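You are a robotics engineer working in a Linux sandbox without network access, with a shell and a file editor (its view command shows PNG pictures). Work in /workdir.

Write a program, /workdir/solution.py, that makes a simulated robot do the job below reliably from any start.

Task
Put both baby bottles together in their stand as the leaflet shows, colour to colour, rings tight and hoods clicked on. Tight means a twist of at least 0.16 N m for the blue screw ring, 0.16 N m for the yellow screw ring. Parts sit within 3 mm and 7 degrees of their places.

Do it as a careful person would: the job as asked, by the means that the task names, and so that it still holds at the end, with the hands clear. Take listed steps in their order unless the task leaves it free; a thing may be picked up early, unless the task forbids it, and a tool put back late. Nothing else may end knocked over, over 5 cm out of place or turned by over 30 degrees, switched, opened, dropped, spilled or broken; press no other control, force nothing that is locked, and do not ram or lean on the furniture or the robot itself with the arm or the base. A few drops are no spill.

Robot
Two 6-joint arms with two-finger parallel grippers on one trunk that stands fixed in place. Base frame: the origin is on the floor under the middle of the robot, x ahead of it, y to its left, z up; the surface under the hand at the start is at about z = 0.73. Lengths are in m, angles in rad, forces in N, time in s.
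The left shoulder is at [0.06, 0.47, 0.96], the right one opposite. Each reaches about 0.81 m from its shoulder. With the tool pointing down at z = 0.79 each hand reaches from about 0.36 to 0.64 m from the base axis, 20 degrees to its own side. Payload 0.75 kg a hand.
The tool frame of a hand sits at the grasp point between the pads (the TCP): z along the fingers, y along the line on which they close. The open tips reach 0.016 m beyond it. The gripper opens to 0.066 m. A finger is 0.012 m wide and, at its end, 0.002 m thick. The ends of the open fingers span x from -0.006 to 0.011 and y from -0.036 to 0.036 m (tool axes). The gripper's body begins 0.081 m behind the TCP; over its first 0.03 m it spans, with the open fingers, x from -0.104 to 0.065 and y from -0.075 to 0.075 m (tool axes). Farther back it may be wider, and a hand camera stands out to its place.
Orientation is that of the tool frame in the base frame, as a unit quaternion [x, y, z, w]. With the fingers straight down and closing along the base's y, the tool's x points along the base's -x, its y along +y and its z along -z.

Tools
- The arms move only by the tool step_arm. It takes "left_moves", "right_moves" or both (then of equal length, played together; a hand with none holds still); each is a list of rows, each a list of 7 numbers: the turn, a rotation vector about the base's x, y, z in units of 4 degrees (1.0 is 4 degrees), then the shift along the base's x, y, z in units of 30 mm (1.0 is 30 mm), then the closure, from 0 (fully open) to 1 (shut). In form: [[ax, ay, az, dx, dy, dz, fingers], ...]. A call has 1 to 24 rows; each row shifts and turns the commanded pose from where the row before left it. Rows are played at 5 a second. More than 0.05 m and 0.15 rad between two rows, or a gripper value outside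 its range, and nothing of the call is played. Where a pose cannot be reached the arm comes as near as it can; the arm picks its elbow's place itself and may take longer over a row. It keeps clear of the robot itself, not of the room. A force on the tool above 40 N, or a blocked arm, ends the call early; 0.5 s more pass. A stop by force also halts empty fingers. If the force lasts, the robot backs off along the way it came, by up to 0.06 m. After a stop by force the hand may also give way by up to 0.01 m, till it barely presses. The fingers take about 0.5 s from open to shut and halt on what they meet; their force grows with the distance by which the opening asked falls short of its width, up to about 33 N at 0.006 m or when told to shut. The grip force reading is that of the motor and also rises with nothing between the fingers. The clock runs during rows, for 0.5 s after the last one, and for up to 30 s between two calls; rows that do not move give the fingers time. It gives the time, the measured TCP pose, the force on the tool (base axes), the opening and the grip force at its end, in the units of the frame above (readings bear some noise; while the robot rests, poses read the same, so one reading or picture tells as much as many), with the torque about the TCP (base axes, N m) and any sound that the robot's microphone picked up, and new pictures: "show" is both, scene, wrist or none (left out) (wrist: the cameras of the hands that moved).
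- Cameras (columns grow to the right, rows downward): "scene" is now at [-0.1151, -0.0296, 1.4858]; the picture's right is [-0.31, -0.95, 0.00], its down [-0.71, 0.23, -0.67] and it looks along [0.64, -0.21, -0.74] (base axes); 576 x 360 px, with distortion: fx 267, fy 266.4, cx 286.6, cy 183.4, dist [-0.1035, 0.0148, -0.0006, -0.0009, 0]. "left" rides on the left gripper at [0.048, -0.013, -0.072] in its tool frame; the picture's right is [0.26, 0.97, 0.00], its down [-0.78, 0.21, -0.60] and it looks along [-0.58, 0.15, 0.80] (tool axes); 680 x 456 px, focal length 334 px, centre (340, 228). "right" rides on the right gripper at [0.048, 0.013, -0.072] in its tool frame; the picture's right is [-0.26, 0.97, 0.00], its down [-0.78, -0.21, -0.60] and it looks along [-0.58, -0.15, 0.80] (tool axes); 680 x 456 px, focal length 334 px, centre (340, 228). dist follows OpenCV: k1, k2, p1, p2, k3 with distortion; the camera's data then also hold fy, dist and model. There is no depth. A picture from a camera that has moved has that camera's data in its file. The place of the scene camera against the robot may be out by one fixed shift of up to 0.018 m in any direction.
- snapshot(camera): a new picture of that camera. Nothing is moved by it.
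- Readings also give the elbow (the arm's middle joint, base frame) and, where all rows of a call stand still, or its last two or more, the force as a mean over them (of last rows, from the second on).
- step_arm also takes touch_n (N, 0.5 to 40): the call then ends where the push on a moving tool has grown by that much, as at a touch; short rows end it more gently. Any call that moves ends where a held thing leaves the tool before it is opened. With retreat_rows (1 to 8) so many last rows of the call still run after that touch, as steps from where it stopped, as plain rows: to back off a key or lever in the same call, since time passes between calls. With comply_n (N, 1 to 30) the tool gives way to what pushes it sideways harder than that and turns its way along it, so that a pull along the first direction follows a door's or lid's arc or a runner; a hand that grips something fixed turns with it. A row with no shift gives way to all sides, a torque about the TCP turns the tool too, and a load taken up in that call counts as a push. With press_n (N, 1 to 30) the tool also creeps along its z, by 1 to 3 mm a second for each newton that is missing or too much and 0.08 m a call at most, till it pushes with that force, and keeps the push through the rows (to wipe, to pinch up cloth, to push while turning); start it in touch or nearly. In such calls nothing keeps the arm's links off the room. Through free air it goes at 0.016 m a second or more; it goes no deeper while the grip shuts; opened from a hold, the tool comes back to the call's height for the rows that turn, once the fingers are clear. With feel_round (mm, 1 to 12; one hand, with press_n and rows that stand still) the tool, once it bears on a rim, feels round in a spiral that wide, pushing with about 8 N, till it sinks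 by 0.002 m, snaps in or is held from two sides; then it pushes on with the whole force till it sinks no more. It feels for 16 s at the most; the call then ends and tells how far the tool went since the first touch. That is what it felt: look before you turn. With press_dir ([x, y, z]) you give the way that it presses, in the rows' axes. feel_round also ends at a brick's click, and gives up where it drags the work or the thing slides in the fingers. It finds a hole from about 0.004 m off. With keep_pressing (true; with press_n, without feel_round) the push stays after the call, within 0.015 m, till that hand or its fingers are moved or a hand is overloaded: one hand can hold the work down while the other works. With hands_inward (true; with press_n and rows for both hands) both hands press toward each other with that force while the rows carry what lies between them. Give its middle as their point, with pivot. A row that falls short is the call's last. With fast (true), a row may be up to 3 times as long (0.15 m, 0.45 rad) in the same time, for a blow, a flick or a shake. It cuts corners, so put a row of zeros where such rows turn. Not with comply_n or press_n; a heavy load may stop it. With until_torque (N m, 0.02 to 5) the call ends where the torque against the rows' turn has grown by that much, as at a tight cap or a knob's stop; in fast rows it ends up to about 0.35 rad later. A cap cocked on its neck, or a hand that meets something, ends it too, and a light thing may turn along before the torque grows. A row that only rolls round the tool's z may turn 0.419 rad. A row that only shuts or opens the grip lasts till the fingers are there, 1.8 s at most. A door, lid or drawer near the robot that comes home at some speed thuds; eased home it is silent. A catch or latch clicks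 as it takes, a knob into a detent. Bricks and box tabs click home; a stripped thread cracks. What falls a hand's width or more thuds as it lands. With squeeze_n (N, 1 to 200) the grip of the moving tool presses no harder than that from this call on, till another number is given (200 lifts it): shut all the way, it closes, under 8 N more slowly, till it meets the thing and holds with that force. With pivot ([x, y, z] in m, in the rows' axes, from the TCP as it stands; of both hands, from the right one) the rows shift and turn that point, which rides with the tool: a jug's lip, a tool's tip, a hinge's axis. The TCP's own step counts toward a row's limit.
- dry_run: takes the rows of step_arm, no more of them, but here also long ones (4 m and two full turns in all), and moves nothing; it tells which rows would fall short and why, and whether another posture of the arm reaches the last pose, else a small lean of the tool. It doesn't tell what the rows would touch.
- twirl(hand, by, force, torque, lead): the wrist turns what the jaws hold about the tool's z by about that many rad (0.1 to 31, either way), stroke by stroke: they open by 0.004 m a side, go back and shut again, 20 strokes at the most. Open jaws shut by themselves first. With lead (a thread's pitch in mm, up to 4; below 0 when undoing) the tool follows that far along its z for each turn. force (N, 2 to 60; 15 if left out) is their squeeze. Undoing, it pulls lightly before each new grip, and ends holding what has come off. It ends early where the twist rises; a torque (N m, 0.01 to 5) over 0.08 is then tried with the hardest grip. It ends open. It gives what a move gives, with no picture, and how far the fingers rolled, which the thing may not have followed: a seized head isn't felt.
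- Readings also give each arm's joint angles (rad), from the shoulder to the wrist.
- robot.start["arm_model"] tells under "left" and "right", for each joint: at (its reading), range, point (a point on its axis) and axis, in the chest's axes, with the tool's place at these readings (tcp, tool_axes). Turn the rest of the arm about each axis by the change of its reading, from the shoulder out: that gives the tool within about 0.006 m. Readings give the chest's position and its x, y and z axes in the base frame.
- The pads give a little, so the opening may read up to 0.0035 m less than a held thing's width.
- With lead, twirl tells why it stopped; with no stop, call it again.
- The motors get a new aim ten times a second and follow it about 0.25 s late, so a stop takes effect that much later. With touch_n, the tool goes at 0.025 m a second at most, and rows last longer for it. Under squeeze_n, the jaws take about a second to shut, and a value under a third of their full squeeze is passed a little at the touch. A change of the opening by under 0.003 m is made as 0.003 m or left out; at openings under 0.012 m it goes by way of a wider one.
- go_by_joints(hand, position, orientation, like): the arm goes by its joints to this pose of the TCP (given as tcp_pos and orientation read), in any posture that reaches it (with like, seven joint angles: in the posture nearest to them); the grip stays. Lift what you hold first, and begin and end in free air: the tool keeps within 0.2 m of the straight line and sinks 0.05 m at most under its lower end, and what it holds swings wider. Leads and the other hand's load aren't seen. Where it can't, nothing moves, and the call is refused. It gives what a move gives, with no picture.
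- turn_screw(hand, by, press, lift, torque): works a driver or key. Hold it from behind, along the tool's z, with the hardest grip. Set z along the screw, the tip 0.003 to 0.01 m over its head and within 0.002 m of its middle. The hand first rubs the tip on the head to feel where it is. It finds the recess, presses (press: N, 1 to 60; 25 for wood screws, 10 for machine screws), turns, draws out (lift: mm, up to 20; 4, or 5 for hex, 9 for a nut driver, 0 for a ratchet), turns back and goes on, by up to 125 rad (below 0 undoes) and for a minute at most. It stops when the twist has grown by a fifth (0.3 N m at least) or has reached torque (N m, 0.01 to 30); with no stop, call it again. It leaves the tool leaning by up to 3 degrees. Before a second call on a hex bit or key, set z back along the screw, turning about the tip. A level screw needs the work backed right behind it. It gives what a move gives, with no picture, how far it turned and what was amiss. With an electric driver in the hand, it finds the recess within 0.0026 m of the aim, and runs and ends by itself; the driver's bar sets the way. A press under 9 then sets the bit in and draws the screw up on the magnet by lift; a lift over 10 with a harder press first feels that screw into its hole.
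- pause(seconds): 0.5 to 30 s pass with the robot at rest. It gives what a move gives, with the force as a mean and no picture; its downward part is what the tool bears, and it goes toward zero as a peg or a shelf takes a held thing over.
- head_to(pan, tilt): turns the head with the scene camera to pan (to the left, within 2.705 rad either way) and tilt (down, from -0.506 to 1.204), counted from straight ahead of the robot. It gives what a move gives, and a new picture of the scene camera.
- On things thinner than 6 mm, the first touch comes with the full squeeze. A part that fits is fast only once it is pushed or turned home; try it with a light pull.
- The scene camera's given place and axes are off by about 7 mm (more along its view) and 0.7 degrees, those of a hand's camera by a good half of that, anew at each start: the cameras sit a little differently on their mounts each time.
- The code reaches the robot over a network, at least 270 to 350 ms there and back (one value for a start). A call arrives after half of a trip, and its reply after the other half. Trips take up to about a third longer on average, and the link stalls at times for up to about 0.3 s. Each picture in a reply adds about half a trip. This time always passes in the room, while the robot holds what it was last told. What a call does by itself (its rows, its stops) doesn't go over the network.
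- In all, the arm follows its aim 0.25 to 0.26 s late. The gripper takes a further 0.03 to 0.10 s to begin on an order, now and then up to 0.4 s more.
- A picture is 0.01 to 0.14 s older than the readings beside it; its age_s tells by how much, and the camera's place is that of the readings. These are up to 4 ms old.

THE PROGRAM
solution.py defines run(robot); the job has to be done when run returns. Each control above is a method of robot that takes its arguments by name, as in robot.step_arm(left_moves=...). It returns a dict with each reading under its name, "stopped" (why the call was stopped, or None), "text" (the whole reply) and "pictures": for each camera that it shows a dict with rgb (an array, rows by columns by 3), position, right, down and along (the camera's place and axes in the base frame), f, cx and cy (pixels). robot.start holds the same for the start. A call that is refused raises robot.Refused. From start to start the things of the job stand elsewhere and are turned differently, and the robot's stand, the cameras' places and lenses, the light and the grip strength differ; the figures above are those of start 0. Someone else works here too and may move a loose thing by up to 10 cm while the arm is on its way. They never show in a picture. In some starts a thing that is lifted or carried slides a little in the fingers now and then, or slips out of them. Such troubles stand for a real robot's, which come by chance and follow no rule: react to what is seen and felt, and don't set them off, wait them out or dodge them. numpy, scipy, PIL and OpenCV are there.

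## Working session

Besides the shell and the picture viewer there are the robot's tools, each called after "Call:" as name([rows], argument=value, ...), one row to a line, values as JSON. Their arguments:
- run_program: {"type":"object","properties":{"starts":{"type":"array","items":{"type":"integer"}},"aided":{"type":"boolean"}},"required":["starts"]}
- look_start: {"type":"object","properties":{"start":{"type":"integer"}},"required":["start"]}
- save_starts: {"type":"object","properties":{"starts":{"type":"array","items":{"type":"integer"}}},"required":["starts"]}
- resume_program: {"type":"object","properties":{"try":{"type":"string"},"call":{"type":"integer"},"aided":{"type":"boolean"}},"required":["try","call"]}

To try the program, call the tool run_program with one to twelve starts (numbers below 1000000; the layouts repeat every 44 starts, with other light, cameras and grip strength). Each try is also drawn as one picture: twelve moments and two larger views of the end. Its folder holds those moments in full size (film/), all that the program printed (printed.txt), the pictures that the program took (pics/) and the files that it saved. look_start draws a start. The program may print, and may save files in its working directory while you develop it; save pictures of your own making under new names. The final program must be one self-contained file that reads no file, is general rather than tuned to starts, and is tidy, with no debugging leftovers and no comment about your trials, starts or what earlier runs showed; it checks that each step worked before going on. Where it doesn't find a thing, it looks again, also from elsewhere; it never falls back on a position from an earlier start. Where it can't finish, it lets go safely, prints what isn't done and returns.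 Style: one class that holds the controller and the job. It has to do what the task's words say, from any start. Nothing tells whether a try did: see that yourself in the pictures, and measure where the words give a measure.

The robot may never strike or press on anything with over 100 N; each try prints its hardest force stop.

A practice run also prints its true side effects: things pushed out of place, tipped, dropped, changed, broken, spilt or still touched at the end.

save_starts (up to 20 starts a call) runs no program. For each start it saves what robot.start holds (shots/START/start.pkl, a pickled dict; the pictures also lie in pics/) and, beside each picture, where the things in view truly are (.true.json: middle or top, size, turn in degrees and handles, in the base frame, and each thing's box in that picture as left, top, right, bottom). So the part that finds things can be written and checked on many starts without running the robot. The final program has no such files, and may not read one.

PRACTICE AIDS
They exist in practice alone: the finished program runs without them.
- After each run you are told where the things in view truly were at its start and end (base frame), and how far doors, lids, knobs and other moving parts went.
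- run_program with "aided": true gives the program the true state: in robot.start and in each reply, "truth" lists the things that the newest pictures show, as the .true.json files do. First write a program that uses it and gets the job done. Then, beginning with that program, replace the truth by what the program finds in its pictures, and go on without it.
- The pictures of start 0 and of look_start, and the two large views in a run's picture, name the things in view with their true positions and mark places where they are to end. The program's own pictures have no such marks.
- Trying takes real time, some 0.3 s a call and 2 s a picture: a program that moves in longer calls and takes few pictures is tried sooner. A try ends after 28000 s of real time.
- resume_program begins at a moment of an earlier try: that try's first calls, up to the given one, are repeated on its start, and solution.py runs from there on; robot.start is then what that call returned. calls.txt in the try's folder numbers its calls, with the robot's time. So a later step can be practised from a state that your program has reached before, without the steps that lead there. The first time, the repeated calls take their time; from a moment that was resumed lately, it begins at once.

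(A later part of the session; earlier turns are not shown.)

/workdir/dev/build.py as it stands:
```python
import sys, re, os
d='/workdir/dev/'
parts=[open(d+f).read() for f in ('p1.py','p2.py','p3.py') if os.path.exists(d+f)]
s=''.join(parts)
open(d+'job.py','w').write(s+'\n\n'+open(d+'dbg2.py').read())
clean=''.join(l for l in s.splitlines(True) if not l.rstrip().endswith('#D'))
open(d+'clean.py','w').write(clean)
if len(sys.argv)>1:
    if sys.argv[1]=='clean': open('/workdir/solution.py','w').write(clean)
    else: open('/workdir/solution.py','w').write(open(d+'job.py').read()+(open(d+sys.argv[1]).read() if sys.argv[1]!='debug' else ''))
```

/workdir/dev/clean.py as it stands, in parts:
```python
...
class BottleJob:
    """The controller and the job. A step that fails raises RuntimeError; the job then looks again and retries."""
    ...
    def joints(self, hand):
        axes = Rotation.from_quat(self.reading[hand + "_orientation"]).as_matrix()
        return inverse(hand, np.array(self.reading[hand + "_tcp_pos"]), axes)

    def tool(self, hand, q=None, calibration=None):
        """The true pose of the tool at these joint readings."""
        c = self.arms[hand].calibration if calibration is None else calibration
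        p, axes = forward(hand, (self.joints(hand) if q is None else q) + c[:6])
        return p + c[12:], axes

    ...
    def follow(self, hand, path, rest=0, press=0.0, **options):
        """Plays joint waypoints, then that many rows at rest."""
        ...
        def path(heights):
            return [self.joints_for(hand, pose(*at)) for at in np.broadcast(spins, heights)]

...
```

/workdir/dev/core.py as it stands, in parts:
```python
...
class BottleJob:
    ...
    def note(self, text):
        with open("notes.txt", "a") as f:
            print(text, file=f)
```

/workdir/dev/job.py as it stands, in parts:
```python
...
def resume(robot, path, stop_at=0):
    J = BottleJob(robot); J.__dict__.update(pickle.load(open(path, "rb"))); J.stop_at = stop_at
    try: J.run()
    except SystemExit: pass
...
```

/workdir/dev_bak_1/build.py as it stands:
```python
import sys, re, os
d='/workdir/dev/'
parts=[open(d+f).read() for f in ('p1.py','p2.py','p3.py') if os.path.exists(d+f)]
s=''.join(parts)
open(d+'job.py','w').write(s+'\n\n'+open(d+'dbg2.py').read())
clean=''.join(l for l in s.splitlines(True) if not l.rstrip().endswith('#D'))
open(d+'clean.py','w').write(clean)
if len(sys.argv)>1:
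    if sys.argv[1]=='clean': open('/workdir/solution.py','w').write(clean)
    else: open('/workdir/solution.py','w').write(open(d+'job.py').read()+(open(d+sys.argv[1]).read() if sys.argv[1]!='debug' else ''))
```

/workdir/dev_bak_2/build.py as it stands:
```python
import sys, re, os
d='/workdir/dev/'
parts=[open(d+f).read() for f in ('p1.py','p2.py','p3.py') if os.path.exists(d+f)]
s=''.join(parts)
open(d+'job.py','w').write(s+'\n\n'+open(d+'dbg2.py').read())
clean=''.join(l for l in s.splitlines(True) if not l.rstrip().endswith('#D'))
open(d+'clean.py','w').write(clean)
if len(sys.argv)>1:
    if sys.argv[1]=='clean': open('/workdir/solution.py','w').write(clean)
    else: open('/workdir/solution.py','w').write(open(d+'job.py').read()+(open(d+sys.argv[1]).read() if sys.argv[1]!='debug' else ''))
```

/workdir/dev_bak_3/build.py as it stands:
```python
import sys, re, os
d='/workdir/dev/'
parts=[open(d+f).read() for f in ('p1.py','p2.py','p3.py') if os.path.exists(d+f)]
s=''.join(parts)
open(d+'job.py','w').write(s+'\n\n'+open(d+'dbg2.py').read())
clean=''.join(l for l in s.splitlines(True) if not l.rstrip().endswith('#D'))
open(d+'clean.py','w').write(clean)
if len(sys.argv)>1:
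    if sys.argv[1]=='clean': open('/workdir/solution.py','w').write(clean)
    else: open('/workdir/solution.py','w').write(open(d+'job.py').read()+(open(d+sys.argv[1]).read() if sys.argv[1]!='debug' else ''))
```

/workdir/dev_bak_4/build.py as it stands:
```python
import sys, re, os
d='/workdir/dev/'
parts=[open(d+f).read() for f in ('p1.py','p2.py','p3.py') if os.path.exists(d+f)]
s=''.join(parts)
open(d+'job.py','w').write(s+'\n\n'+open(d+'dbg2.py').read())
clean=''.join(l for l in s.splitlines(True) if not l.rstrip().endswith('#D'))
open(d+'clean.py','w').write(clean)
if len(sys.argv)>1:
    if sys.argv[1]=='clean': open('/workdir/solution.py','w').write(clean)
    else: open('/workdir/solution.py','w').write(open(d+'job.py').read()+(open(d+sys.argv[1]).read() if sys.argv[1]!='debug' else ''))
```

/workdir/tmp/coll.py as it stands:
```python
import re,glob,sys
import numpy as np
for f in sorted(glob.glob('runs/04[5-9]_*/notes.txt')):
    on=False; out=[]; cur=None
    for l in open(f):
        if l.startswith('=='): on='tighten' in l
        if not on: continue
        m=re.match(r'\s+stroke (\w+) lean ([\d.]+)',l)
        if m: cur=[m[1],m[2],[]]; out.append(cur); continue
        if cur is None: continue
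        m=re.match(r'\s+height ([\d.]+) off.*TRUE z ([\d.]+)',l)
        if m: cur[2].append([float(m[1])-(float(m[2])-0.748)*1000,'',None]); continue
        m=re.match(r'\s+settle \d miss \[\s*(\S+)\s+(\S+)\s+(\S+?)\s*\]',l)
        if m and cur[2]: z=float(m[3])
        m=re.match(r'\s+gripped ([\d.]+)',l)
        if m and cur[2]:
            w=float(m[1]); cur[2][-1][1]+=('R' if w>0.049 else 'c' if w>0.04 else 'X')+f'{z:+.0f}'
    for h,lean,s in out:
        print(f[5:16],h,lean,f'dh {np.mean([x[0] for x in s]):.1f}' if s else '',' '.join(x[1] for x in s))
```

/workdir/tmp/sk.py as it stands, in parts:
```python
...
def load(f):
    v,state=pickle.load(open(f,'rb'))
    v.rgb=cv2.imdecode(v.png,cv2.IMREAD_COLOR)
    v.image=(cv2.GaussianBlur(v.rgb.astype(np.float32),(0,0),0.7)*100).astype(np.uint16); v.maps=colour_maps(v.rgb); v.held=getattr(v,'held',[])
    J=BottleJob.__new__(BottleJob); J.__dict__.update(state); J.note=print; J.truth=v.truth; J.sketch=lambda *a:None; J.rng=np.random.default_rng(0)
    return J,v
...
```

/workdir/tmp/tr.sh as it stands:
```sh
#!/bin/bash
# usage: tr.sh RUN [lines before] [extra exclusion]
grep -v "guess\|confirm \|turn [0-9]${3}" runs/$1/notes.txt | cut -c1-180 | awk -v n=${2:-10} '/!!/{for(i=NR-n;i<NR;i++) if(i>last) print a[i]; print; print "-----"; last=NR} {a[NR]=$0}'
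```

Call:
run_program(starts=[38,9,21,28], aided=true)

```text
start 38: the program ran to its end; ended at 1729 s after 696 calls; force stops 0; side effects: none; picture: runs/045_start38/film.png
truly, at the start (base frame, m): blue baby bottle middle [0.57, 0.171, 0.796], turned 149.0 degrees; bottle teat middle [0.599, -0.067, 0.764], turned 82.0 degrees; yellow baby bottle middle [0.532, -0.236, 0.796], turned -15.0 degrees; bottle teat middle [0.413, -0.361, 0.76], turned 82.0 degrees; blue screw ring middle [0.362, -0.119, 0.75], turned 82.0 degrees; blue bottle hood middle [0.367, 0.15, 0.764], turned 88.0 degrees; yellow screw ring middle [0.448, 0.089, 0.75], turned 118.0 degrees; yellow bottle hood middle [0.53, -0.359, 0.761], turned 66.0 degrees; green draining board middle [0.47, -0.065, 0.735], turned -90.0 degrees; bottle stand middle [0.5, -0.065, 0.759], turned -90.0 degrees
truly, at the end (base frame, m): blue baby bottle middle [0.5, -0.017, 0.804], turned 83.0 degrees; yellow baby bottle middle [0.5, -0.126, 0.804], turned -70.0 degrees; blue screw ring middle [0.5, -0.017, 0.859], turned -44.0 degrees; blue bottle hood middle [0.5, -0.017, 0.887], turned 72.0 degrees; yellow screw ring middle [0.5, -0.126, 0.86], turned -6.0 degrees; yellow bottle hood middle [0.5, -0.126, 0.887], turned 142.0 degrees
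Trouble: the blue ring isn't where it was
Both bottles are together in the stand.

start 9: the program ran to its end; ended at 1799 s after 715 calls; force stops 0; side effects: none; picture: runs/045_start9/film.png
truly, at the start (base frame, m): blue baby bottle middle [0.556, 0.19, 0.796], turned -122.0 degrees; bottle teat middle [0.364, -0.043, 0.764], turned -63.0 degrees; yellow baby bottle middle [0.501, -0.164, 0.796], turned -177.0 degrees; bottle teat middle [0.406, -0.208, 0.764], turned 17.0 degrees; blue screw ring middle [0.608, -0.18, 0.75], turned 116.0 degrees; blue bottle hood middle [0.48, 0.217, 0.764], turned 90.0 degrees; yellow screw ring middle [0.377, 0.062, 0.75], turned -73.0 degrees; yellow bottle hood middle [0.474, -0.32, 0.759], turned -150.0 degrees; green draining board middle [0.47, -0.015, 0.735], turned -90.0 degrees; bottle stand middle [0.5, -0.015, 0.759], turned -90.0 degrees
truly, at the end (base frame, m): blue baby bottle middle [0.501, 0.044, 0.804], turned -165.0 degrees; yellow baby bottle middle [0.509, -0.066, 0.804], turned 142.0 degrees; bottle teat middle [0.509, -0.066, 0.878], turned -66.0 degrees; blue screw ring middle [0.501, 0.044, 0.859], turned 128.0 degrees; blue bottle hood middle [0.501, 0.044, 0.887], turned 33.0 degrees; yellow screw ring middle [0.509, -0.066, 0.859], turned 106.0 degrees; yellow bottle hood middle [0.509, -0.066, 0.887], turned -18.0 degrees
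Trouble: the tan teat didn't go into its seat
Trouble: the right hand's fingers didn't close on their part
Trouble: the blue hood isn't where it was
Both bottles are together in the stand.

start 21: the program ran to its end; ended at 1673 s after 641 calls; force stops 0; side effects: none; picture: runs/045_start21/film.png
truly, at the start (base frame, m): blue baby bottle middle [0.56, 0.206, 0.796], turned -65.0 degrees; bottle teat middle [0.358, -0.069, 0.764], turned -60.0 degrees; yellow baby bottle middle [0.546, -0.101, 0.796], turned -156.0 degrees; bottle teat middle [0.43, -0.168, 0.764], turned 140.0 degrees; blue screw ring middle [0.461, -0.323, 0.74], turned -64.0 degrees; blue bottle hood middle [0.549, 0.079, 0.764], turned -114.0 degrees; yellow screw ring middle [0.44, 0.181, 0.75], turned 151.0 degrees; yellow bottle hood middle [0.365, -0.318, 0.759], turned 84.0 degrees; bottle stand middle [0.45, -0.015, 0.759], turned -90.0 degrees; green draining board middle [0.42, -0.015, 0.735], turned -90.0 degrees
truly, at the end (base frame, m): blue baby bottle middle [0.444, 0.043, 0.804], turned -111.0 degrees; yellow baby bottle middle [0.451, -0.067, 0.804], turned -169.0 degrees; blue screw ring middle [0.444, 0.043, 0.859], turned -61.0 degrees; blue bottle hood middle [0.444, 0.043, 0.887], turned -80.0 degrees; yellow screw ring middle [0.451, -0.067, 0.859], turned -77.0 degrees; yellow bottle hood middle [0.451, -0.067, 0.887], turned -156.0 degrees
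Trouble: the blue hood didn't go into its seat
Trouble: the blue hood isn't where it was
Both bottles are together in the stand.

start 28: the program ran to its end; ended at 1436 s after 564 calls; force stops 0; side effects: none; picture: runs/045_start28/film.png
truly, at the start (base frame, m): blue baby bottle middle [0.569, -0.078, 0.796], turned -90.0 degrees; bottle teat middle [0.355, -0.289, 0.764], turned -146.0 degrees; yellow baby bottle middle [0.527, -0.262, 0.796], turned -79.0 degrees; bottle teat middle [0.54, 0.027, 0.764], turned 41.0 degrees; blue screw ring middle [0.349, -0.18, 0.75], turned -97.0 degrees; blue bottle hood middle [0.334, -0.072, 0.764], turned -134.0 degrees; yellow screw ring middle [0.323, 0.158, 0.75], turned -160.0 degrees; yellow bottle hood middle [0.502, -0.36, 0.76], turned 83.0 degrees; bottle stand middle [0.45, -0.065, 0.759], turned -90.0 degrees; green draining board middle [0.42, -0.065, 0.735], turned -90.0 degrees
truly, at the end (base frame, m): blue baby bottle middle [0.451, -0.011, 0.804], turned -110.0 degrees; yellow baby bottle middle [0.45, -0.121, 0.804], turned -109.0 degrees; bottle teat middle [0.451, -0.012, 0.878], turned -37.0 degrees; blue screw ring middle [0.451, -0.011, 0.859], turned -99.0 degrees; blue bottle hood middle [0.451, -0.011, 0.887], turned -150.0 degrees; yellow screw ring middle [0.45, -0.121, 0.86], turned 148.0 degrees; yellow bottle hood middle [0.45, -0.121, 0.887], turned 131.0 degrees
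Both bottles are together in the stand.
```

```bash
cd /workdir; python3 dev/build.py clean; for s in 38 9 21 28; do echo "#### $s"; bash tmp/tr.sh 045_start$s 14; done; sed -i "s/03\[3-8\]_/04[5-9]_/" tmp/coll.py; python3 tmp/coll.py
```

```text
#### 38
      lined up 0 [3.  2.1 4.5] tilt 0.129 TRUE d [1. 0.] z 0.854 tilt 7 mine z 0.8588
      settle 0 miss [ 0.7 -0.   1.4] 0.008
      held 0.97 w 0.0254 foot [ 8.1  0.3 27. ] -> [ 7.5  0.3 27.1] axis [-0.088  0.004 -0.996] -> [-0.058  0.003 -0.998]
      stand 0.91 True moved [-0.2  0.1 -0.1] yaw -0.1
      lined up 0.011 [ 0.5 -0.1 -1.7] tilt 0.036 TRUE d [1. 0.] z 0.861 tilt 2 mine z 0.8636
      lower 2 miss [1.6 1.8 1.1] F [-3.5, -2.4, 1.1] w 0.0254
      lowered miss [ 0.3  0.8 -1. ] F [-8.9, -5.7, 3.6] w 0.0254
      held 0.86 w 0.0254 foot [ 7.5  0.3 27.1] -> [ 8.1  0.3 26.7] axis [-0.058  0.003 -0.998] -> [-0.078  0.001 -0.997]
      lined up 0 [-0.6 -0.9  1.4] tilt 0.014 TRUE d [ 1. -1.] z 0.854 tilt 1 mine z 0.8556
      stand 0.82 True moved [ 0.4  0.2 -0.5] yaw -0.2
   on seat 0.99 [-0.  -0.7  2.4] tilt 0.005 TRUE d [0. 0.] z 0.854 tilt 0 mine z 0.8561
== put the ring for the blue socket in place  call 244 t=634.6 cpu 46
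   plan blue ring->blue right lean 0.40 low 0.003 cost 0.42+0.31 from [ 0.363 -0.121  0.74 ] to [ 0.503 -0.014  0.855] tilt 0.00 early False
      near blue ring 0.00 moved [0. 0. 0.]
  !! the blue ring isn't where it was t=650.0 calls=248
-----
#### 9
      stand 0.86 True moved [-0.  -0.1 -0.1] yaw 0.1
      lined up 0.011 [-0.6 -0.6  3. ] tilt 0.007 TRUE d [1. 0.] z 0.866 tilt 1 mine z 0.8679
      lower 2 miss [-1.  -1.7 -3.6] F [2.4, 3.0, 7.9] w 0.0266
      lowered miss [-1.8 -1.7 -4.4] F [0.9, 1.8, 8.3] w 0.0269
      held 0.73 w 0.0269 foot [ 7.3  0.2 28.3] -> [ 7.4 -0.3 25.3] axis [-0.203  0.006 -0.979] -> [-0.085 -0.001 -0.996]
      lined up 0 [2.2 1.1 7.1] tilt 0.140 TRUE d [0. 0.] z 0.854 tilt 7 mine z 0.8610
      settle 0 miss [ 0.4  0.3 -0.6] 0.009
      held 0.92 w 0.0266 foot [ 7.4 -0.3 25.3] -> [ 5.7  0.2 27.6] axis [-0.085 -0.001 -0.996] -> [-0.086 -0.005 -0.996]
      stand 0.86 True moved [ 0.4  0.1 -0.5] yaw 0.4
      lined up 0.011 [-0.8  0.3 -1.2] tilt 0.008 TRUE d [0. 1.] z 0.861 tilt 2 mine z 0.8631
      lower 2 miss [-0.8 -1.1 -3.4] F [5.5, 5.9, 8.6] w 0.0275
      lowered miss [-1.5 -1.5 -3.5] F [6.3, 5.9, 10.3] w 0.0269
      held 0.89 w 0.0269 foot [ 5.7  0.2 27.6] -> [ 2.3 -0.6 25.6] axis [-0.086 -0.005 -0.996] -> [ 0.037 -0.014 -0.999]
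      lined up 0 [4.5 3.5 5.5] tilt 0.143 TRUE d [1. 0.] z 0.854 tilt 7 mine z 0.8588
  !! the tan teat didn't go into its seat t=545.1 calls=217
-----
      settle 3 miss [-0.7 -1.4 -1.4] 0.006
      settle 4 miss [2.2 0.2 5.1] 0.017
      gripped 0.0528 33.5
      settle 0 miss [-1.1 -0.3 -3. ] 0.010
      settle 1 miss [-0.5 -1.3  0.2] 0.014
      settle 2 miss [0.3 0.3 1.9] 0.006
      settle 3 miss [-0.3 -0.1 -1.6] 0.003
      gripped 0.0182 33.1
      settle 0 miss [-1.4 -0.9 -3.8] 0.010
      settle 1 miss [-0.3 -1.4 -3.2] 0.020
      settle 2 miss [ 1.7 -1.1 -0.3] 0.003
      settle 3 miss [ 0.5 -1.1 -0.6] 0.004
      settle 4 miss [ 0.3 -2.1 -0.9] 0.010
      gripped 0.0278 32.8
  !! the right hand's fingers didn't close on their part t=1213.7 calls=480
-----
      settle 1 miss [-0.6  1.7  3.6] 0.010
      settle 2 miss [-0.4  0.5 -0.8] 0.008
      gripped 0.0464 33.0
      stand 0.82 True moved [ 0.3 -0.4  0.4] yaw 5.0
   height 101.5 off [ 0.7 -2.1  1.3] TRUE z 0.849 rel 323 bottle -172.0 [0.509, -0.066, 0.804] stand yaw -86.0
      settle 0 miss [ 0.1 -0.9 -2. ] 0.010
      settle 1 miss [0.6 1.3 2.7] 0.006
      settle 2 miss [-0.3 -0.4 -0.5] 0.011
      gripped 0.0467 33.2
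      stand 0.85 True moved [-0.9  0.   0.3] yaw 4.5
   ring 0.85 height 101.1 -> 102.0 TRUE z 0.849 rel 323 bottle 143.0 [0.508, -0.066, 0.804] stand yaw -86.0
== put the hood for the blue socket in place  call 594 t=1501.7 cpu 66
   plan blue hood->blue left lean 0.40 low 0.008 cost 0.33+0.21 from [0.474 0.223 0.739] to [0.496 0.049 0.863] tilt 0.00 early False
      near blue hood 0.00 moved [0. 0. 0.]
  !! the blue hood isn't where it was t=1516.5 calls=599
-----
#### 21
      held 0.80 w 0.0511 foot [11.7 -0.1 22.5] -> [11.7 -0.  22.5] axis [-0.392  0.002 -0.92 ] -> [-0.393  0.003 -0.92 ]
      stand 0.79 True moved [ 0.5  1.9 -1.2] yaw 2.1
      settle 0 miss [-2.2  1.6 -3.7] 0.014
      settle 1 miss [ 0.8  0.1 -0.1] 0.007
      held 0.84 w 0.0511 foot [11.7 -0.  22.5] -> [11.7 -0.1 22.5] axis [-0.393  0.003 -0.92 ] -> [-0.394  0.004 -0.919]
      stand 0.72 True moved [-0.2 -0.7 -0.4] yaw 2.1
      settle 0 miss [-0.2  0.9 -1.3] 0.002
      settle 1 miss [ 0.6 -0.6 -0.2] 0.008
      settle 2 miss [ 1.  -0.7  1. ] 0.009
      settle 3 miss [-0.2  0.3  0.3] 0.009
      held 0.81 w 0.0525 foot [11.7 -0.1 22.5] -> [11.8 -0.1 22.5] axis [-0.394  0.004 -0.919] -> [-0.394  0.003 -0.919]
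      stand 0.72 True moved [-0.  -0.2  0. ] yaw 2.2
      lined up 0.012 [ 0.9 -0.3 -0.7] tilt 0.007 TRUE d [ 1. -1.] z 0.871 tilt 0 mine z 0.8728
      lower 2 miss [-1.2  2.8 -6.4] F [1.3, -1.3, 6.4] w 0.0525
  !! the blue hood didn't go into its seat t=1322.0 calls=507
-----
      settle 0 miss [-1.8  1.2 -1.2] 0.007
      lower 13 miss [-1.8  1.5 -0.2] F [1.2, -1.0, 2.7] w 0.0525
      lower 2 miss [-1.   0.4 -0.7] F [0.9, -0.4, 2.0] w 0.0525
      lowered miss [-1.   0.8 -0.2] F [-0.7, 3.9, 6.8] w 0.0525
   plan blue hood->blue left lean 0.40 low 0.008 cost 0.18+0.17 from [ 0.346 -0.084  0.74 ] to [0.447 0.035 0.861] tilt 0.00 early False
      near blue hood 0.00 moved [0. 0. 0.]
  !! the blue hood isn't where it was t=1364.2 calls=521
-----
#### 28
045_start21 left 0.10 dh -0.0 c-0 c+0 c+0 c-0 c+1 c-2
045_start21 right 0.00 dh 0.4 c-1 c-1 c+2 c+0 c-1
045_start28 right 0.30 dh -0.3 c+2 c+0 c-1 c+0 c-1 c+0 c-1 c+0 c+1
045_start28 right 0.00 dh 0.3 c+1 c-1 c+1 c+0
045_start38 right 0.40 dh -0.2 c-1 c-1 c+1 c-0 c+0 c-1 c-1 c-0 c+1 c-0 c+0 c-0 c-0 c-1 c+1
045_start38 right 0.00 dh 0.2 c+0 c-1 c-0 c+1
045_start9/ left 0.40 dh -0.1 c-1 c+0 c+1 c-1 c-2 c+0 c+2
045_start9/ right 0.30 dh 0.8 R+5X-2X-1
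045_start9/ right 0.30 dh 1.5 c+1 c+1 c+1 c+2 c+3 c-0 c-1 c-1 c-0
```

```bash
cd /workdir; cat tmp/turns2.py; python3 tmp/turns2.py runs/045_start*
```

```text
import sys,re,glob
for r in sys.argv[1:]:
    txt=open(r+'/notes.txt').read()
    for seg in re.split(r'\n(?===)',txt):
        if not seg.startswith('== tighten'): continue
        out=[];tot=0;prev=None;pb=None
        for l in seg.splitlines():
            m=re.search(r'TRUE z (\S+) rel (\d+) bottle (\S+)',l)
            if m:
                rel=int(m[2]); b=float(m[3])
                if prev is not None: tot+=((prev-rel+20)%360)-20
                db=0 if pb is None else (pb-b+20)%360-20
                if prev is None: out.append(f'rel0 {rel}')
                prev=rel;pb=b
                if tot>450: out.append(f'[{tot} z{m[1][3:]} b{db:.0f}]')
            m=re.search(r'turn (\d+) F \[\S+ \S+ (\S+)\] T \[\S+, \S+, (\S+)\]',l)
            if m and tot>450: out.append(f'{m[1]}:{m[3]}')
        print(r[5:],seg[15:19],' '.join(out))
045_start21 blue rel0 167 [458 z51 b0] 24:0.11 [611 z5 b2] 9:0.1 3:0.15 3:0.14 3:0.17 3:0.12 3:0.13 [765 z49 b2] 4:0.0 3:0.2 3:0.18 3:0.25 3:0.44 [837 z49 b22]
045_start21 yell rel0 241 [602 z5 b4] 19:0.07 3:0.13 3:0.14 3:0.18 2:0.18 [803 z49 b2] 4:-0.09 3:0.19 3:0.19 3:0.33 3:0.35 [868 z49 b27]
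045_start28 blue rel0 36 [456 z51 b0] 16:0.14 [546 z5 b1] 13:0.13 3:0.17 [638 z5 b0] 4:-0.09 3:0.09 3:0.11 3:0.13 3:0.13 [730 z49 b0] 4:-0.02 3:0.3 3:0.36 [745 z49 b32]
045_start28 yell rel0 250 [596 z5 b2] 15:0.12 3:0.11 3:0.35 3:0.43 [713 z49 b39]
045_start38 blue rel0 22 [486 z51 b1] 12:0.14 [547 z5 b0] 12:0.11 [610 z5 b1] 4:-0.06 3:0.17 3:0.14 2:0.15 [674 z49 b5] 4:-0.01 3:0.11 3:0.15 2:0.12 [738 z49 b1] 4:0.04 3:0.14 3:0.1 2:0.15 [802 z49 b0] 4:-0.04 3:0.17 3:0.18 2:0.3 [862 z49 b2] 4:-0.19 3:0.44 3:0.45 [870 z49 b38]
045_start38 yell rel0 60 [595 z5 b1] 14:0.17 3:0.14 3:0.15 3:0.38 3:0.42 [716 z49 b50]
045_start9 blue rel0 298 [540 z5 b1] 15:0.11 3:0.12 [646 z5 b1] 4:-0.1 3:0.1 3:0.05 3:0.09 3:0.32 2:0.45 [724 z49 b29]
045_start9 yell rel0 66 [534 z51 b-3] 18:0.14 [641 z5 b2] 18:0.02 [750 z49 b1] 17:0.35 1:0.38 [823 z49 b37] 4:0.0 3:0.4 3:0.37 [823 z49 b45]
```

```bash
cd /workdir; cat > tmp/turns3.py <<'E'
import sys,re,glob,pickle; sys.path.insert(0,'dev')
import numpy as np
from types import SimpleNamespace
for r in sys.argv[1:]:
    marks=[(int(m[2]),m[1]) for m in re.finditer(r'== (.*?)  call (\d+)',open(r+'/notes.txt').read())]+[(9999,'')]
    for (a,name),(b,_) in zip(marks,marks[1:]):
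        if not name.startswith('tighten'): continue
        col=name.split()[2]; out=[]; prev=None; tot=0; last=None
        for f in sorted(glob.glob(r+'/dbg/0*_stand.pkl')):
            n=int(f.split('/')[-1][:4])
            if not a<n<=b: continue
            T=pickle.load(open(f,'rb'))[0].truth or []
            g=lambda s:[x for x in T if x['name']==s]
            R,B=g(col+' screw ring'),g(col+' baby bottle')
            if not(R and B): continue
            R,B=R[0],B[0]; te=[x for x in g('bottle teat') if np.linalg.norm(np.subtract(x['centre'],B['centre'])[:2])<.02]
            rel=(R['yaw']-B['yaw'])%360
            if prev is not None: tot+=((prev-rel+20)%360)-20
            prev=rel
            s=f"{tot:.0f}:r{R['centre'][2]*1000-800:.0f}/{R['foot_top_z'][0]*1000-800:.0f}-{R['foot_top_z'][1]*1000-800:.0f}t{R['tilt']}"
            if te: t=te[0]; s+=f",T{t['centre'][2]*1000-800:.0f}t{t['tilt']}y{(t['yaw']-B['yaw'])%360:.0f}"
            if s!=last and (tot>590 or prev is None or not out): out.append(s)
            last=s
        print(r[5:],col[:4],' '.join(out))
E
python3 tmp/turns3.py runs/045_start* runs/038_start{9,21,27,34,42} runs/037_*; python3 - <<'E'
import pickle,glob,sys; sys.path.insert(0,'/workdir/dev')
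f=sorted(glob.glob('/workdir/runs/045_start38/dbg/0*_stand.pkl'))[-20]
for x in pickle.load(open(f,'rb'))[0].truth: print(x)
E
```

```text
045_start21 blue 0:r65/55-76t0,T78t0y39 611:r60/50-71t0,T78t0y42 765:r59/49-70t0,T78t0y42 837:r59/49-70t0,T78t0y41
045_start21 yell 0:r65/55-76t0,T78t0y266 602:r60/50-71t0,T78t0y266 803:r59/49-70t0,T78t0y264 868:r59/49-70t0,T78t0y264
045_start28 blue 0:r65/55-76t0,T78t0y70 638:r60/50-71t0,T78t0y73 730:r59/49-70t0,T78t0y74 745:r59/49-70t0,T78t0y73
045_start28 yell 0:r65/55-76t0,T78t0y293 596:r61/50-71t0,T78t0y293 713:r60/49-70t0,T78t0y293
045_start38 blue 0:r65/55-76t0,T78t0y326 610:r60/50-71t0,T78t0y324 674:r60/49-70t0,T78t0y324 738:r59/49-70t0,T78t0y325 802:r59/49-70t0,T78t0y324 862:r59/49-70t0,T78t0y323 870:r59/49-70t0,T78t0y323
045_start38 yell 0:r65/55-76t0,T78t0y216 595:r61/50-71t0,T78t0y216 716:r60/49-70t0,T78t0y216
045_start9 blue 0:r65/55-76t0,T78t0y90 646:r60/50-71t0,T78t0y92 724:r59/49-70t0,T78t0y92
045_start9 yell 0:r65/55-76t0,T78t0y173 641:r60/50-71t0,T78t0y152 750:r59/49-70t0,T78t0y152 823:r59/49-70t0,T78t0y151
038_start9 blue 0:r65/55-76t0,T78t0y78 636:r60/50-71t0,T78t0y78 727:r59/49-70t0,T78t0y78 817:r59/49-70t0,T78t0y76 861:r59/49-70t0,T78t0y75
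038_start9 yell 0:r65/55-76t0,T78t0y207 649:r60/50-71t0,T78t0y216 725:r59/49-70t0,T78t0y216
038_start21 blue 0:r65/55-76t0,T78t0y45 686:r60/49-70t0,T78t0y44 720:r59/49-70t0,T78t0y42
038_start27 blue 0:r65/55-76t0,T78t0y184 689:r60/49-70t0,T78t0y183 824:r59/49-70t0,T78t0y187 867:r59/49-70t0,T78t0y186
038_start27 yell 0:r65/55-76t0,T78t0y12 601:r60/50-71t0,T78t0y12 799:r59/49-70t0,T78t0y12 864:r59/49-70t0,T78t0y11
038_start34 blue 0:r65/55-76t0,T78t0y36 598:r60/50-71t0,T78t0y35 798:r59/49-70t0,T78t0y34 869:r59/49-70t0,T78t0y33
038_start34 yell 0:r65/55-76t0,T78t0y34 598:r60/50-71t0,T78t0y35 798:r59/49-70t0,T78t0y35 868:r59/49-70t0,T78t0y34
038_start42 blue 0:r65/55-76t0,T78t0y216 603:r60/50-71t0,T78t0y214 801:r59/49-70t0,T78t0y211 865:r59/49-70t0,T78t0y211
038_start42 yell 0:r65/55-76t0,T78t0y109 599:r60/50-71t0,T78t0y105 798:r59/49-70t0,T78t0y105 863:r59/49-70t0,T78t0y103
037_start0 blue 0:r65/55-76t0,T78t0y148 595:r61/50-71t0,T78t0y149 793:r59/49-70t0,T78t0y149 861:r59/49-70t0,T78t0y148
037_start0 yell 0:r65/55-76t0,T78t0y256 599:r60/50-71t0,T78t0y255 800:r59/49-70t0,T78t0y254 868:r59/49-70t0,T78t0y254
037_start20 blue 0:r65/55-76t0,T78t0y181 612:r60/50-71t0,T78t0y172 766:r59/49-70t0,T78t0y172 838:r59/49-70t0,T78t0y171
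037_start20 yell 0:r65/55-76t0,T78t0y305 597:r61/50-71t0,T78t0y304 795:r59/49-70t0,T78t0y303 863:r59/49-70t0,T78t0y303
037_start41 blue 0:r65/55-76t0,T78t0y197 598:r61/50-71t0,T78t0y194 794:r59/49-70t0,T78t0y195 859:r59/49-70t0,T78t0y194
037_start41 yell 0:r65/55-76t0,T78t0y109 601:r60/50-71t0,T78t0y102 799:r59/49-70t0,T78t0y105 860:r59/49-70t0,T78t0y104
037_start7 blue 0:r65/55-76t0,T78t0y282 684:r60/49-70t0,T78t0y283 820:r59/49-70t0,T78t0y283 867:r59/49-70t0,T78t0y282
037_start7 yell 0:r65/55-76t0,T78t0y305 597:r61/50-71t0,T78t0y303 795:r59/49-70t0,T78t0y304 866:r59/49-70t0,T78t0y303 867:r59/49-70t0,T78t0y303
{'name': 'blue baby bottle', 'centre': [0.501, -0.017, 0.804], 'size': [0.054, 0.054, 0.112], 'yaw': 84.0, 'tilt': 0, 'foot_top_z': [0.748, 0.86]}
{'name': 'bottle teat', 'centre': [0.501, -0.016, 0.878], 'size': [0.043, 0.043, 0.049], 'yaw': 47.0, 'tilt': 0, 'foot_top_z': [0.854, 0.903]}
{'name': 'yellow baby bottle', 'centre': [0.5, -0.126, 0.804], 'size': [0.054, 0.054, 0.112], 'yaw': -16.0, 'tilt': 0, 'foot_top_z': [0.748, 0.86]}
{'name': 'bottle teat', 'centre': [0.5, -0.126, 0.878], 'size': [0.043, 0.043, 0.049], 'yaw': -160.0, 'tilt': 0, 'foot_top_z': [0.854, 0.903]}
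{'name': 'blue screw ring', 'centre': [0.501, -0.017, 0.859], 'size': [0.054, 0.054, 0.021], 'yaw': -44.0, 'tilt': 0, 'foot_top_z': [0.849, 0.87]}
{'name': 'blue bottle hood', 'centre': [0.367, 0.15, 0.764], 'size': [0.053, 0.053, 0.048], 'yaw': 88.0, 'tilt': 0, 'foot_top_z': [0.74, 0.787]}
{'name': 'yellow screw ring', 'centre': [0.5, -0.126, 0.865], 'size': [0.054, 0.054, 0.021], 'yaw': 44.0, 'tilt': 0, 'foot_top_z': [0.855, 0.876]}
{'name': 'yellow bottle hood', 'centre': [0.53, -0.36, 0.76], 'size': [0.053, 0.053, 0.048], 'yaw': 66.0, 'tilt': 17, 'foot_top_z': [0.728, 0.793]}
{'name': 'bottle stand', 'centre': [0.5, -0.071, 0.759], 'size': [0.2, 0.09, 0.038], 'yaw': -90.0, 'tilt': 0, 'foot_top_z': [0.74, 0.778]}
{'name': 'green draining board', 'centre': [0.47, -0.065, 0.735], 'size': [0.56, 0.3, 0.01], 'yaw': -90.0, 'tilt': 0, 'foot_top_z': [0.73, 0.74]}
{'name': 'bottle leaflet', 'centre': [0.781, -0.099, 0.863], 'size': [0.42, 0.193, 0.265], 'yaw': -103.0, 'tilt': 0, 'foot_top_z': [0.73, 0.995]}
```

```bash
cd /workdir; grep "==" runs/045_start28/notes.txt runs/045_start21/notes.txt | grep -A1 "tighten the yellow"; awk '/tighten the yellow/,/put the hood/' runs/045_start28/notes.txt | grep "turn\|height" | cut -c1-150;  awk '/tighten the yellow/,/put the hood/' runs/045_start21/notes.txt | grep "turn\|height" | cut -c1-150
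cat > dev/r_z.py <<'E'
def fine(self, hand, path, heights, friction):
    if heights[-1] > 0.1012: return OLD(self, hand, path, heights, friction)
    def go(q, press, tag):
        self.follow(hand, [q], press=press, show='wrist'); self.truth=self.reading['truth']; r=self.reading
        self.note(f"  fine {tag} q6 {np.degrees(self.joints(hand)[5]):.0f} Fz {r[hand+'_ft_force'][2]} Tz {r[hand+'_ft_torque'][2]} z {self.tool(hand)[0][2]*1000:.1f} {self.true_ring('yellow')[:40]}")
        return r[hand+'_ft_torque'][2]
    first=max(0,(heights>0.1017).sum()-1)
    self.follow(hand, path[:1]*3+path[:first+1], press=np.r_[6,13,20,[26]*(first+1)])
    n=0
    for i in range(first+1,len(path)):
        n+=go(path[i],26,i)>.3
        if n>=3: break
    if n>=3:
        for j in range(i-1,max(-1,i-14),-1): go(path[j],26,j)
        for k in range(j+1,len(path)): go(path[k],26,k)
        raise SystemExit
    self.follow(hand, [path[i]] * 3, press=26 * np.array([2, 1, 0]) / 3)
    return i, False
OLD=BottleJob.stroke; BottleJob.stroke=fine
def run(robot):
    resume(robot, CP)
E
```

```text
runs/045_start28/notes.txt:== tighten the yellow ring  call 396 t=1011.1 cpu 53
runs/045_start28/notes.txt:== put the hood for the blue socket in place  call 451 t=1155.0 cpu 56
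--
runs/045_start21/notes.txt:== tighten the yellow ring  call 400 t=1048.2 cpu 55
runs/045_start21/notes.txt:== put the hood for the blue socket in place  call 471 t=1228.9 cpu 58
   ring 0.74 height 107.0 -> 107.3 TRUE z 0.855 rel 250 bottle -65.0 [0.451, -0.121, 0.804] stand yaw -90.0
      turn 2 F [-2.2, -2.7, -0.1] T [-0.05, 0.03, 0.08] w 0.066 p [ 449.5 -123.4  909.3]
      turn 2 F [-1.4, 0.1, 1.4] T [-0.05, 0.07, 0.08] w 0.066 p [ 450.8 -122.8  909.3]
      turn 2 F [-7.2, -6.0, -1.7] T [0.0, -0.09, 0.11] w 0.066 p [ 451.1 -123.2  909.5]
   height 107.3 off [ 1.1 -0.7  0.2] TRUE z 0.855 rel 250 bottle -65.0 [0.451, -0.121, 0.804] stand yaw -90.0
      turn 30 F [3.6, 3.2, 25.5] T [0.01, 0.05, 0.14] w 0.0462 p [ 457.5 -129.3  884.5]
   height 105.6 off [ 0.7 -0.9  0.3] TRUE z 0.853 rel 51 bottle -66.0 [0.451, -0.121, 0.804] stand yaw -90.0
      turn 30 F [4.8, 2.6, 28.2] T [-0.05, 0.1, 0.13] w 0.0462 p [ 457.2 -129.8  884.3]
   height 103.9 off [ 0.9 -0.3 -0.2] TRUE z 0.852 rel 213 bottle -68.0 [0.451, -0.121, 0.804] stand yaw -90.0
      turn 30 F [4.4, 3.7, 26.4] T [0.0, -0.03, 0.11] w 0.0464 p [ 456.7 -129.5  880.8]
   height 102.2 off [ 0.8 -1.1  0.2] TRUE z 0.85 rel 14 bottle -70.0 [0.451, -0.121, 0.804] stand yaw -90.0
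      turn 15 F [-4.4, -4.3, 27.0] T [0.05, -0.05, 0.12] w 0.0466 p [ 455.6 -124.2  880.3]
      turn 3 F [0.0, -1.0, 28.2] T [0.12, -0.03, 0.11] w 0.0464 p [ 457.1 -125.   880.4]
      turn 3 F [-1.1, -1.5, 29.5] T [0.09, -0.01, 0.35] w 0.0464 p [ 457.5 -126.2  879.8]
      turn 3 F [1.2, 1.5, 29.6] T [0.18, 0.0, 0.43] w 0.0464 p [ 457.8 -127.3  879.9]
   ring 0.85 height 101.0 -> 103.4 TRUE z 0.849 rel 257 bottle -109.0 [0.449, -0.121, 0.804] stand yaw -90.0
   ring 0.87 height 107.0 -> 107.5 TRUE z 0.855 rel 241 bottle -134.0 [0.45, -0.066, 0.804] stand yaw -87.0
      turn 2 F [-8.3, -8.3, -1.2] T [0.04, -0.07, 0.05] w 0.0655 p [448.5 -71.8 909.2]
      turn 2 F [-5.1, -5.0, -0.4] T [-0.01, 0.03, 0.09] w 0.0655 p [448.4 -72.2 908.5]
      turn 2 F [1.9, 1.5, 1.3] T [-0.07, 0.04, 0.08] w 0.0655 p [449.5 -70.7 908.3]
   height 107.5 off [ 0.4 -1.   0.5] TRUE z 0.855 rel 241 bottle -134.0 [0.45, -0.066, 0.804] stand yaw -87.0
      turn 30 F [2.0, 1.7, 25.6] T [0.0, -0.02, 0.12] w 0.0462 p [455.1 -78.9 883.4]
   height 105.8 off [ 0.3 -1.   0.3] TRUE z 0.853 rel 39 bottle -135.0 [0.451, -0.066, 0.804] stand yaw -87.0
      turn 30 F [1.5, 2.5, 27.3] T [-0.08, 0.04, 0.09] w 0.0462 p [454.8 -77.4 881.7]
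   height 104.2 off [ 0.6 -1.1  0.9] TRUE z 0.852 rel 197 bottle -136.0 [0.451, -0.066, 0.804] stand yaw -87.0
      turn 30 F [4.6, 4.6, 25.5] T [0.02, -0.01, 0.14] w 0.0462 p [455.3 -80.3 880. ]
   height 102.5 off [ 0.1 -2.3  0.8] TRUE z 0.85 rel 359 bottle -140.0 [0.45, -0.067, 0.804] stand yaw -87.0
      turn 19 F [-4.7, -5.2, 28.9] T [0.09, 0.0, 0.07] w 0.0462 p [455.9 -73.9 879.2]
      turn 3 F [-4.2, -4.2, 29.3] T [0.29, -0.13, 0.13] w 0.0462 p [456.7 -75.2 879. ]
      turn 3 F [4.2, 6.3, 33.2] T [0.01, -0.04, 0.14] w 0.0462 p [457.  -76.8 879. ]
      turn 3 F [0.3, 0.6, 31.9] T [0.17, -0.27, 0.18] w 0.0462 p [456.7 -78.2 878.5]
      turn 2 F [4.5, 5.3, 34.4] T [-0.06, -0.14, 0.18] w 0.0462 p [455.7 -78.6 878.2]
   height 100.8 off [ 0.7 -1.5  0.4] TRUE z 0.849 rel 158 bottle -142.0 [0.45, -0.066, 0.804] stand yaw -87.0
      turn 4 F [-4.6, -0.7, 30.3] T [-0.06, -0.13, -0.09] w 0.0466 p [448.9 -73.3 878.5]
      turn 3 F [-5.9, -5.8, 29.8] T [-0.18, 0.08, 0.19] w 0.0466 p [449.7 -72.6 878.2]
      turn 3 F [-7.5, -6.2, 28.1] T [-0.26, 0.18, 0.19] w 0.0466 p [451.1 -72.4 878. ]
      turn 3 F [-8.1, -7.9, 28.5] T [0.04, 0.29, 0.33] w 0.0466 p [451.9 -72.4 878.1]
      turn 3 F [-4.1, -3.9, 30.1] T [0.21, 0.37, 0.35] w 0.0466 p [453.2 -72.4 877.9]
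   ring 0.88 height 100.5 -> 103.0 TRUE z 0.849 rel 93 bottle -169.0 [0.451, -0.067, 0.804] stand yaw -87.0
```

```bash
cd /workdir; (cat dev/r_z.py; echo "CP='/workdir/runs/045_start28/dbg/cp_396.pkl'") > dev/r_z1.py; python3 dev/build.py r_z1.py
```

```text
(no output)
```

Call:
resume_program(try="045_start28", call=396, aided=true)

```text
start 28: the program ran to its end; ended at 1260 s after 127 calls; force stops 0; side effects: yellow ring is still touched; picture: runs/046_start28/film.png
truly, at the start (base frame, m): blue baby bottle middle [0.569, -0.078, 0.796], turned -90.0 degrees; bottle teat middle [0.355, -0.289, 0.764], turned -146.0 degrees; yellow baby bottle middle [0.527, -0.262, 0.796], turned -79.0 degrees; bottle teat middle [0.54, 0.027, 0.764], turned 41.0 degrees; blue screw ring middle [0.349, -0.18, 0.75], turned -97.0 degrees; blue bottle hood middle [0.334, -0.072, 0.764], turned -134.0 degrees; yellow screw ring middle [0.323, 0.158, 0.75], turned -160.0 degrees; yellow bottle hood middle [0.502, -0.36, 0.76], turned 83.0 degrees; bottle stand middle [0.45, -0.065, 0.759], turned -90.0 degrees; green draining board middle [0.42, -0.065, 0.735], turned -90.0 degrees
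truly, at the end (base frame, m): blue baby bottle middle [0.452, -0.011, 0.804], turned -110.0 degrees; bottle teat middle [0.45, -0.12, 0.878], turned 85.0 degrees; yellow baby bottle middle [0.45, -0.12, 0.804], turned 154.0 degrees; bottle teat middle [0.452, -0.012, 0.878], turned -37.0 degrees; blue screw ring middle [0.452, -0.011, 0.859], turned -98.0 degrees; blue bottle hood middle [0.334, -0.072, 0.764], turned -134.0 degrees; yellow screw ring middle [0.45, -0.12, 0.858], turned -101.0 degrees; yellow bottle hood middle [0.502, -0.36, 0.76], turned 83.0 degrees; bottle stand middle [0.451, -0.066, 0.759], turned -91.0 degrees; green draining board middle [0.42, -0.065, 0.735], turned -90.0 degrees; bottle leaflet middle [0.731, -0.159, 0.863], turned -85.0 degrees
```

```bash
cd /workdir; grep "fine\|height\|!" runs/046_start28/notes.txt | cut -c1-120
```

```text
   ring 0.78 height 107.0 -> 107.2 TRUE z 0.855 rel 250 bottle -65.0 [0.451, -0.121, 0.804] stand yaw -90.0
   height 107.2 off [ 0.9 -0.6 -0. ] TRUE z 0.855 rel 250 bottle -65.0 [0.451, -0.121, 0.804] stand yaw -90.0
   height 105.6 off [ 0.6 -0.5 -0.2] TRUE z 0.853 rel 51 bottle -66.0 [0.451, -0.121, 0.804] stand yaw -90.0
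   height 103.9 off [ 0.7 -0.8 -0.3] TRUE z 0.852 rel 212 bottle -68.0 [0.451, -0.121, 0.804] stand yaw -90.0
   height 102.2 off [ 0.7 -0.6 -0.2] TRUE z 0.85 rel 13 bottle -70.0 [0.451, -0.121, 0.804] stand yaw -90.0
  fine 9 q6 -31 Fz 27.8 Tz 0.13 z 880.4 TRUE z 0.849 rel 304 bottle -71.0 [0.45,
  fine 10 q6 -24 Fz 28.8 Tz 0.13 z 880.3 TRUE z 0.849 rel 297 bottle -72.0 [0.45,
  fine 11 q6 -16 Fz 30.1 Tz 0.1 z 880.2 TRUE z 0.849 rel 289 bottle -72.0 [0.45,
  fine 12 q6 -8 Fz 31.4 Tz 0.11 z 880.2 TRUE z 0.849 rel 282 bottle -72.0 [0.45,
  fine 13 q6 -0 Fz 28.6 Tz 0.16 z 880.1 TRUE z 0.849 rel 275 bottle -73.0 [0.45,
  fine 14 q6 7 Fz 29.9 Tz 0.15 z 880.0 TRUE z 0.849 rel 267 bottle -73.0 [0.45,
  fine 15 q6 15 Fz 31.6 Tz 0.11 z 879.7 TRUE z 0.849 rel 259 bottle -73.0 [0.45,
  fine 16 q6 23 Fz 31.2 Tz 0.12 z 879.7 TRUE z 0.849 rel 252 bottle -73.0 [0.45,
  fine 17 q6 31 Fz 32.4 Tz 0.15 z 879.8 TRUE z 0.848 rel 245 bottle -74.0 [0.45,
  fine 18 q6 39 Fz 31.9 Tz 0.12 z 879.7 TRUE z 0.848 rel 237 bottle -74.0 [0.45,
  fine 19 q6 46 Fz 32.3 Tz 0.1 z 879.6 TRUE z 0.848 rel 230 bottle -74.0 [0.45,
  fine 20 q6 54 Fz 34.3 Tz 0.15 z 879.8 TRUE z 0.848 rel 222 bottle -74.0 [0.45,
  fine 21 q6 61 Fz 35.9 Tz 0.13 z 879.8 TRUE z 0.848 rel 215 bottle -75.0 [0.45,
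  fine 22 q6 69 Fz 35.0 Tz 0.14 z 879.6 TRUE z 0.848 rel 207 bottle -75.0 [0.45,
  fine 23 q6 77 Fz 33.8 Tz 0.11 z 879.6 TRUE z 0.848 rel 200 bottle -75.0 [0.45,
  fine 24 q6 84 Fz 31.1 Tz 0.16 z 879.5 TRUE z 0.848 rel 192 bottle -75.0 [0.45,
  fine 25 q6 92 Fz 33.7 Tz 0.13 z 879.4 TRUE z 0.848 rel 184 bottle -75.0 [0.45,
  fine 26 q6 100 Fz 34.2 Tz 0.18 z 879.5 TRUE z 0.848 rel 177 bottle -76.0 [0.45,
   height 100.5 off [ 0.6 -0.9 -0.2] TRUE z 0.849 rel 177 bottle -76.0 [0.451, -0.121, 0.804] stand yaw -90.0
  fine 1 q6 -93 Fz 31.0 Tz 0.16 z 879.2 TRUE z 0.848 rel 168 bottle -76.0 [0.451
  fine 2 q6 -85 Fz 29.5 Tz 0.18 z 879.2 TRUE z 0.848 rel 160 bottle -76.0 [0.451
  fine 3 q6 -77 Fz 28.6 Tz 0.2 z 879.2 TRUE z 0.848 rel 154 bottle -77.0 [0.451
  fine 4 q6 -69 Fz 29.3 Tz 0.18 z 879.3 TRUE z 0.848 rel 146 bottle -77.0 [0.451
  fine 5 q6 -62 Fz 31.5 Tz 0.24 z 879.2 TRUE z 0.848 rel 140 bottle -78.0 [0.45,
  fine 6 q6 -54 Fz 29.7 Tz 0.19 z 879.1 TRUE z 0.848 rel 132 bottle -78.0 [0.45,
  fine 7 q6 -46 Fz 30.3 Tz 0.24 z 879.0 TRUE z 0.848 rel 125 bottle -79.0 [0.45,
  fine 8 q6 -39 Fz 28.8 Tz 0.25 z 878.7 TRUE z 0.848 rel 117 bottle -79.0 [0.45,
  fine 9 q6 -31 Fz 31.1 Tz 0.27 z 878.6 TRUE z 0.848 rel 111 bottle -80.0 [0.45,
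  fine 10 q6 -24 Fz 29.3 Tz 0.39 z 878.7 TRUE z 0.848 rel 108 bottle -85.0 [0.45,
  fine 11 q6 -16 Fz 33.0 Tz 0.4 z 878.7 TRUE z 0.848 rel 108 bottle -93.0 [0.449
  fine 12 q6 -8 Fz 33.4 Tz 0.34 z 878.8 TRUE z 0.848 rel 107 bottle -99.0 [0.449
  fine 11 q6 -14 Fz 31.4 Tz -0.31 z 878.8 TRUE z 0.848 rel 107 bottle -94.0 [0.45,
  fine 10 q6 -22 Fz 30.9 Tz -0.36 z 878.8 TRUE z 0.848 rel 107 bottle -86.0 [0.45,
  fine 9 q6 -29 Fz 33.2 Tz -0.26 z 878.7 TRUE z 0.848 rel 108 bottle -79.0 [0.451
  fine 8 q6 -37 Fz 34.7 Tz -0.26 z 878.8 TRUE z 0.848 rel 115 bottle -79.0 [0.451
  fine 7 q6 -45 Fz 34.4 Tz -0.18 z 878.8 TRUE z 0.848 rel 122 bottle -78.0 [0.451
  fine 6 q6 -53 Fz 36.7 Tz -0.22 z 879.0 TRUE z 0.848 rel 130 bottle -78.0 [0.451
  fine 5 q6 -61 Fz 35.9 Tz -0.2 z 879.0 TRUE z 0.848 rel 137 bottle -77.0 [0.451
  fine 4 q6 -68 Fz 34.7 Tz -0.21 z 878.9 TRUE z 0.848 rel 145 bottle -77.0 [0.451
  fine 3 q6 -76 Fz 35.4 Tz -0.16 z 878.9 TRUE z 0.848 rel 151 bottle -76.0 [0.451
  fine 2 q6 -84 Fz 32.2 Tz -0.15 z 879.2 TRUE z 0.848 rel 159 bottle -76.0 [0.451
  fine 1 q6 -91 Fz 35.7 Tz -0.2 z 879.3 TRUE z 0.848 rel 167 bottle -76.0 [0.451
  fine 0 q6 -99 Fz 32.1 Tz -0.19 z 879.2 TRUE z 0.848 rel 174 bottle -75.0 [0.451
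  fine 1 q6 -93 Fz 31.8 Tz 0.18 z 879.1 TRUE z 0.848 rel 167 bottle -75.0 [0.451
  fine 2 q6 -85 Fz 32.9 Tz 0.14 z 879.1 TRUE z 0.848 rel 161 bottle -76.0 [0.451
  fine 3 q6 -78 Fz 31.6 Tz 0.19 z 879.0 TRUE z 0.848 rel 153 bottle -76.0 [0.451
  fine 4 q6 -70 Fz 28.9 Tz 0.17 z 879.1 TRUE z 0.848 rel 145 bottle -76.0 [0.451
  fine 5 q6 -62 Fz 28.2 Tz 0.21 z 879.1 TRUE z 0.848 rel 138 bottle -77.0 [0.451
  fine 6 q6 -54 Fz 28.3 Tz 0.19 z 878.9 TRUE z 0.848 rel 131 bottle -77.0 [0.451
  fine 7 q6 -46 Fz 29.0 Tz 0.24 z 878.9 TRUE z 0.848 rel 124 bottle -78.0 [0.45,
  fine 8 q6 -39 Fz 30.1 Tz 0.25 z 879.1 TRUE z 0.848 rel 116 bottle -78.0 [0.45,
  fine 9 q6 -31 Fz 30.3 Tz 0.36 z 879.1 TRUE z 0.848 rel 110 bottle -79.0 [0.45,
  fine 10 q6 -24 Fz 28.3 Tz 0.39 z 878.8 TRUE z 0.848 rel 109 bottle -86.0 [0.449
  fine 11 q6 -16 Fz 28.9 Tz 0.37 z 878.7 TRUE z 0.848 rel 108 bottle -93.0 [0.449
  fine 12 q6 -8 Fz 31.3 Tz 0.4 z 879.0 TRUE z 0.848 rel 108 bottle -101.0 [0.44
  fine 13 q6 -0 Fz 34.9 Tz 0.39 z 878.9 TRUE z 0.848 rel 106 bottle -106.0 [0.44
  fine 14 q6 7 Fz 34.7 Tz 0.46 z 878.9 TRUE z 0.848 rel 105 bottle -113.0 [0.44
  fine 15 q6 15 Fz 32.9 Tz 0.37 z 878.9 TRUE z 0.847 rel 105 bottle -121.0 [0.44
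  fine 16 q6 22 Fz 32.1 Tz 0.42 z 878.9 TRUE z 0.848 rel 105 bottle -128.0 [0.44
  fine 17 q6 30 Fz 34.7 Tz 0.4 z 878.7 TRUE z 0.847 rel 105 bottle -136.0 [0.44
  fine 18 q6 38 Fz 31.6 Tz 0.39 z 878.8 TRUE z 0.847 rel 105 bottle -144.0 [0.44
  fine 19 q6 46 Fz 32.3 Tz 0.41 z 878.9 TRUE z 0.847 rel 105 bottle -152.0 [0.44
  fine 20 q6 53 Fz 33.8 Tz 0.42 z 878.9 TRUE z 0.847 rel 105 bottle -159.0 [0.44
  fine 21 q6 61 Fz 33.8 Tz 0.49 z 878.8 TRUE z 0.847 rel 105 bottle -167.0 [0.44
  fine 22 q6 69 Fz 30.1 Tz 0.4 z 878.9 TRUE z 0.847 rel 105 bottle -175.0 [0.44
  fine 23 q6 76 Fz 35.1 Tz 0.46 z 878.8 TRUE z 0.847 rel 105 bottle 178.0 [0.449
  fine 24 q6 84 Fz 34.0 Tz 0.47 z 878.7 TRUE z 0.847 rel 105 bottle 170.0 [0.45,
  fine 25 q6 92 Fz 33.5 Tz 0.44 z 878.6 TRUE z 0.847 rel 105 bottle 162.0 [0.45,
  fine 26 q6 100 Fz 34.6 Tz 0.49 z 878.7 TRUE z 0.847 rel 105 bottle 154.0 [0.45,
```

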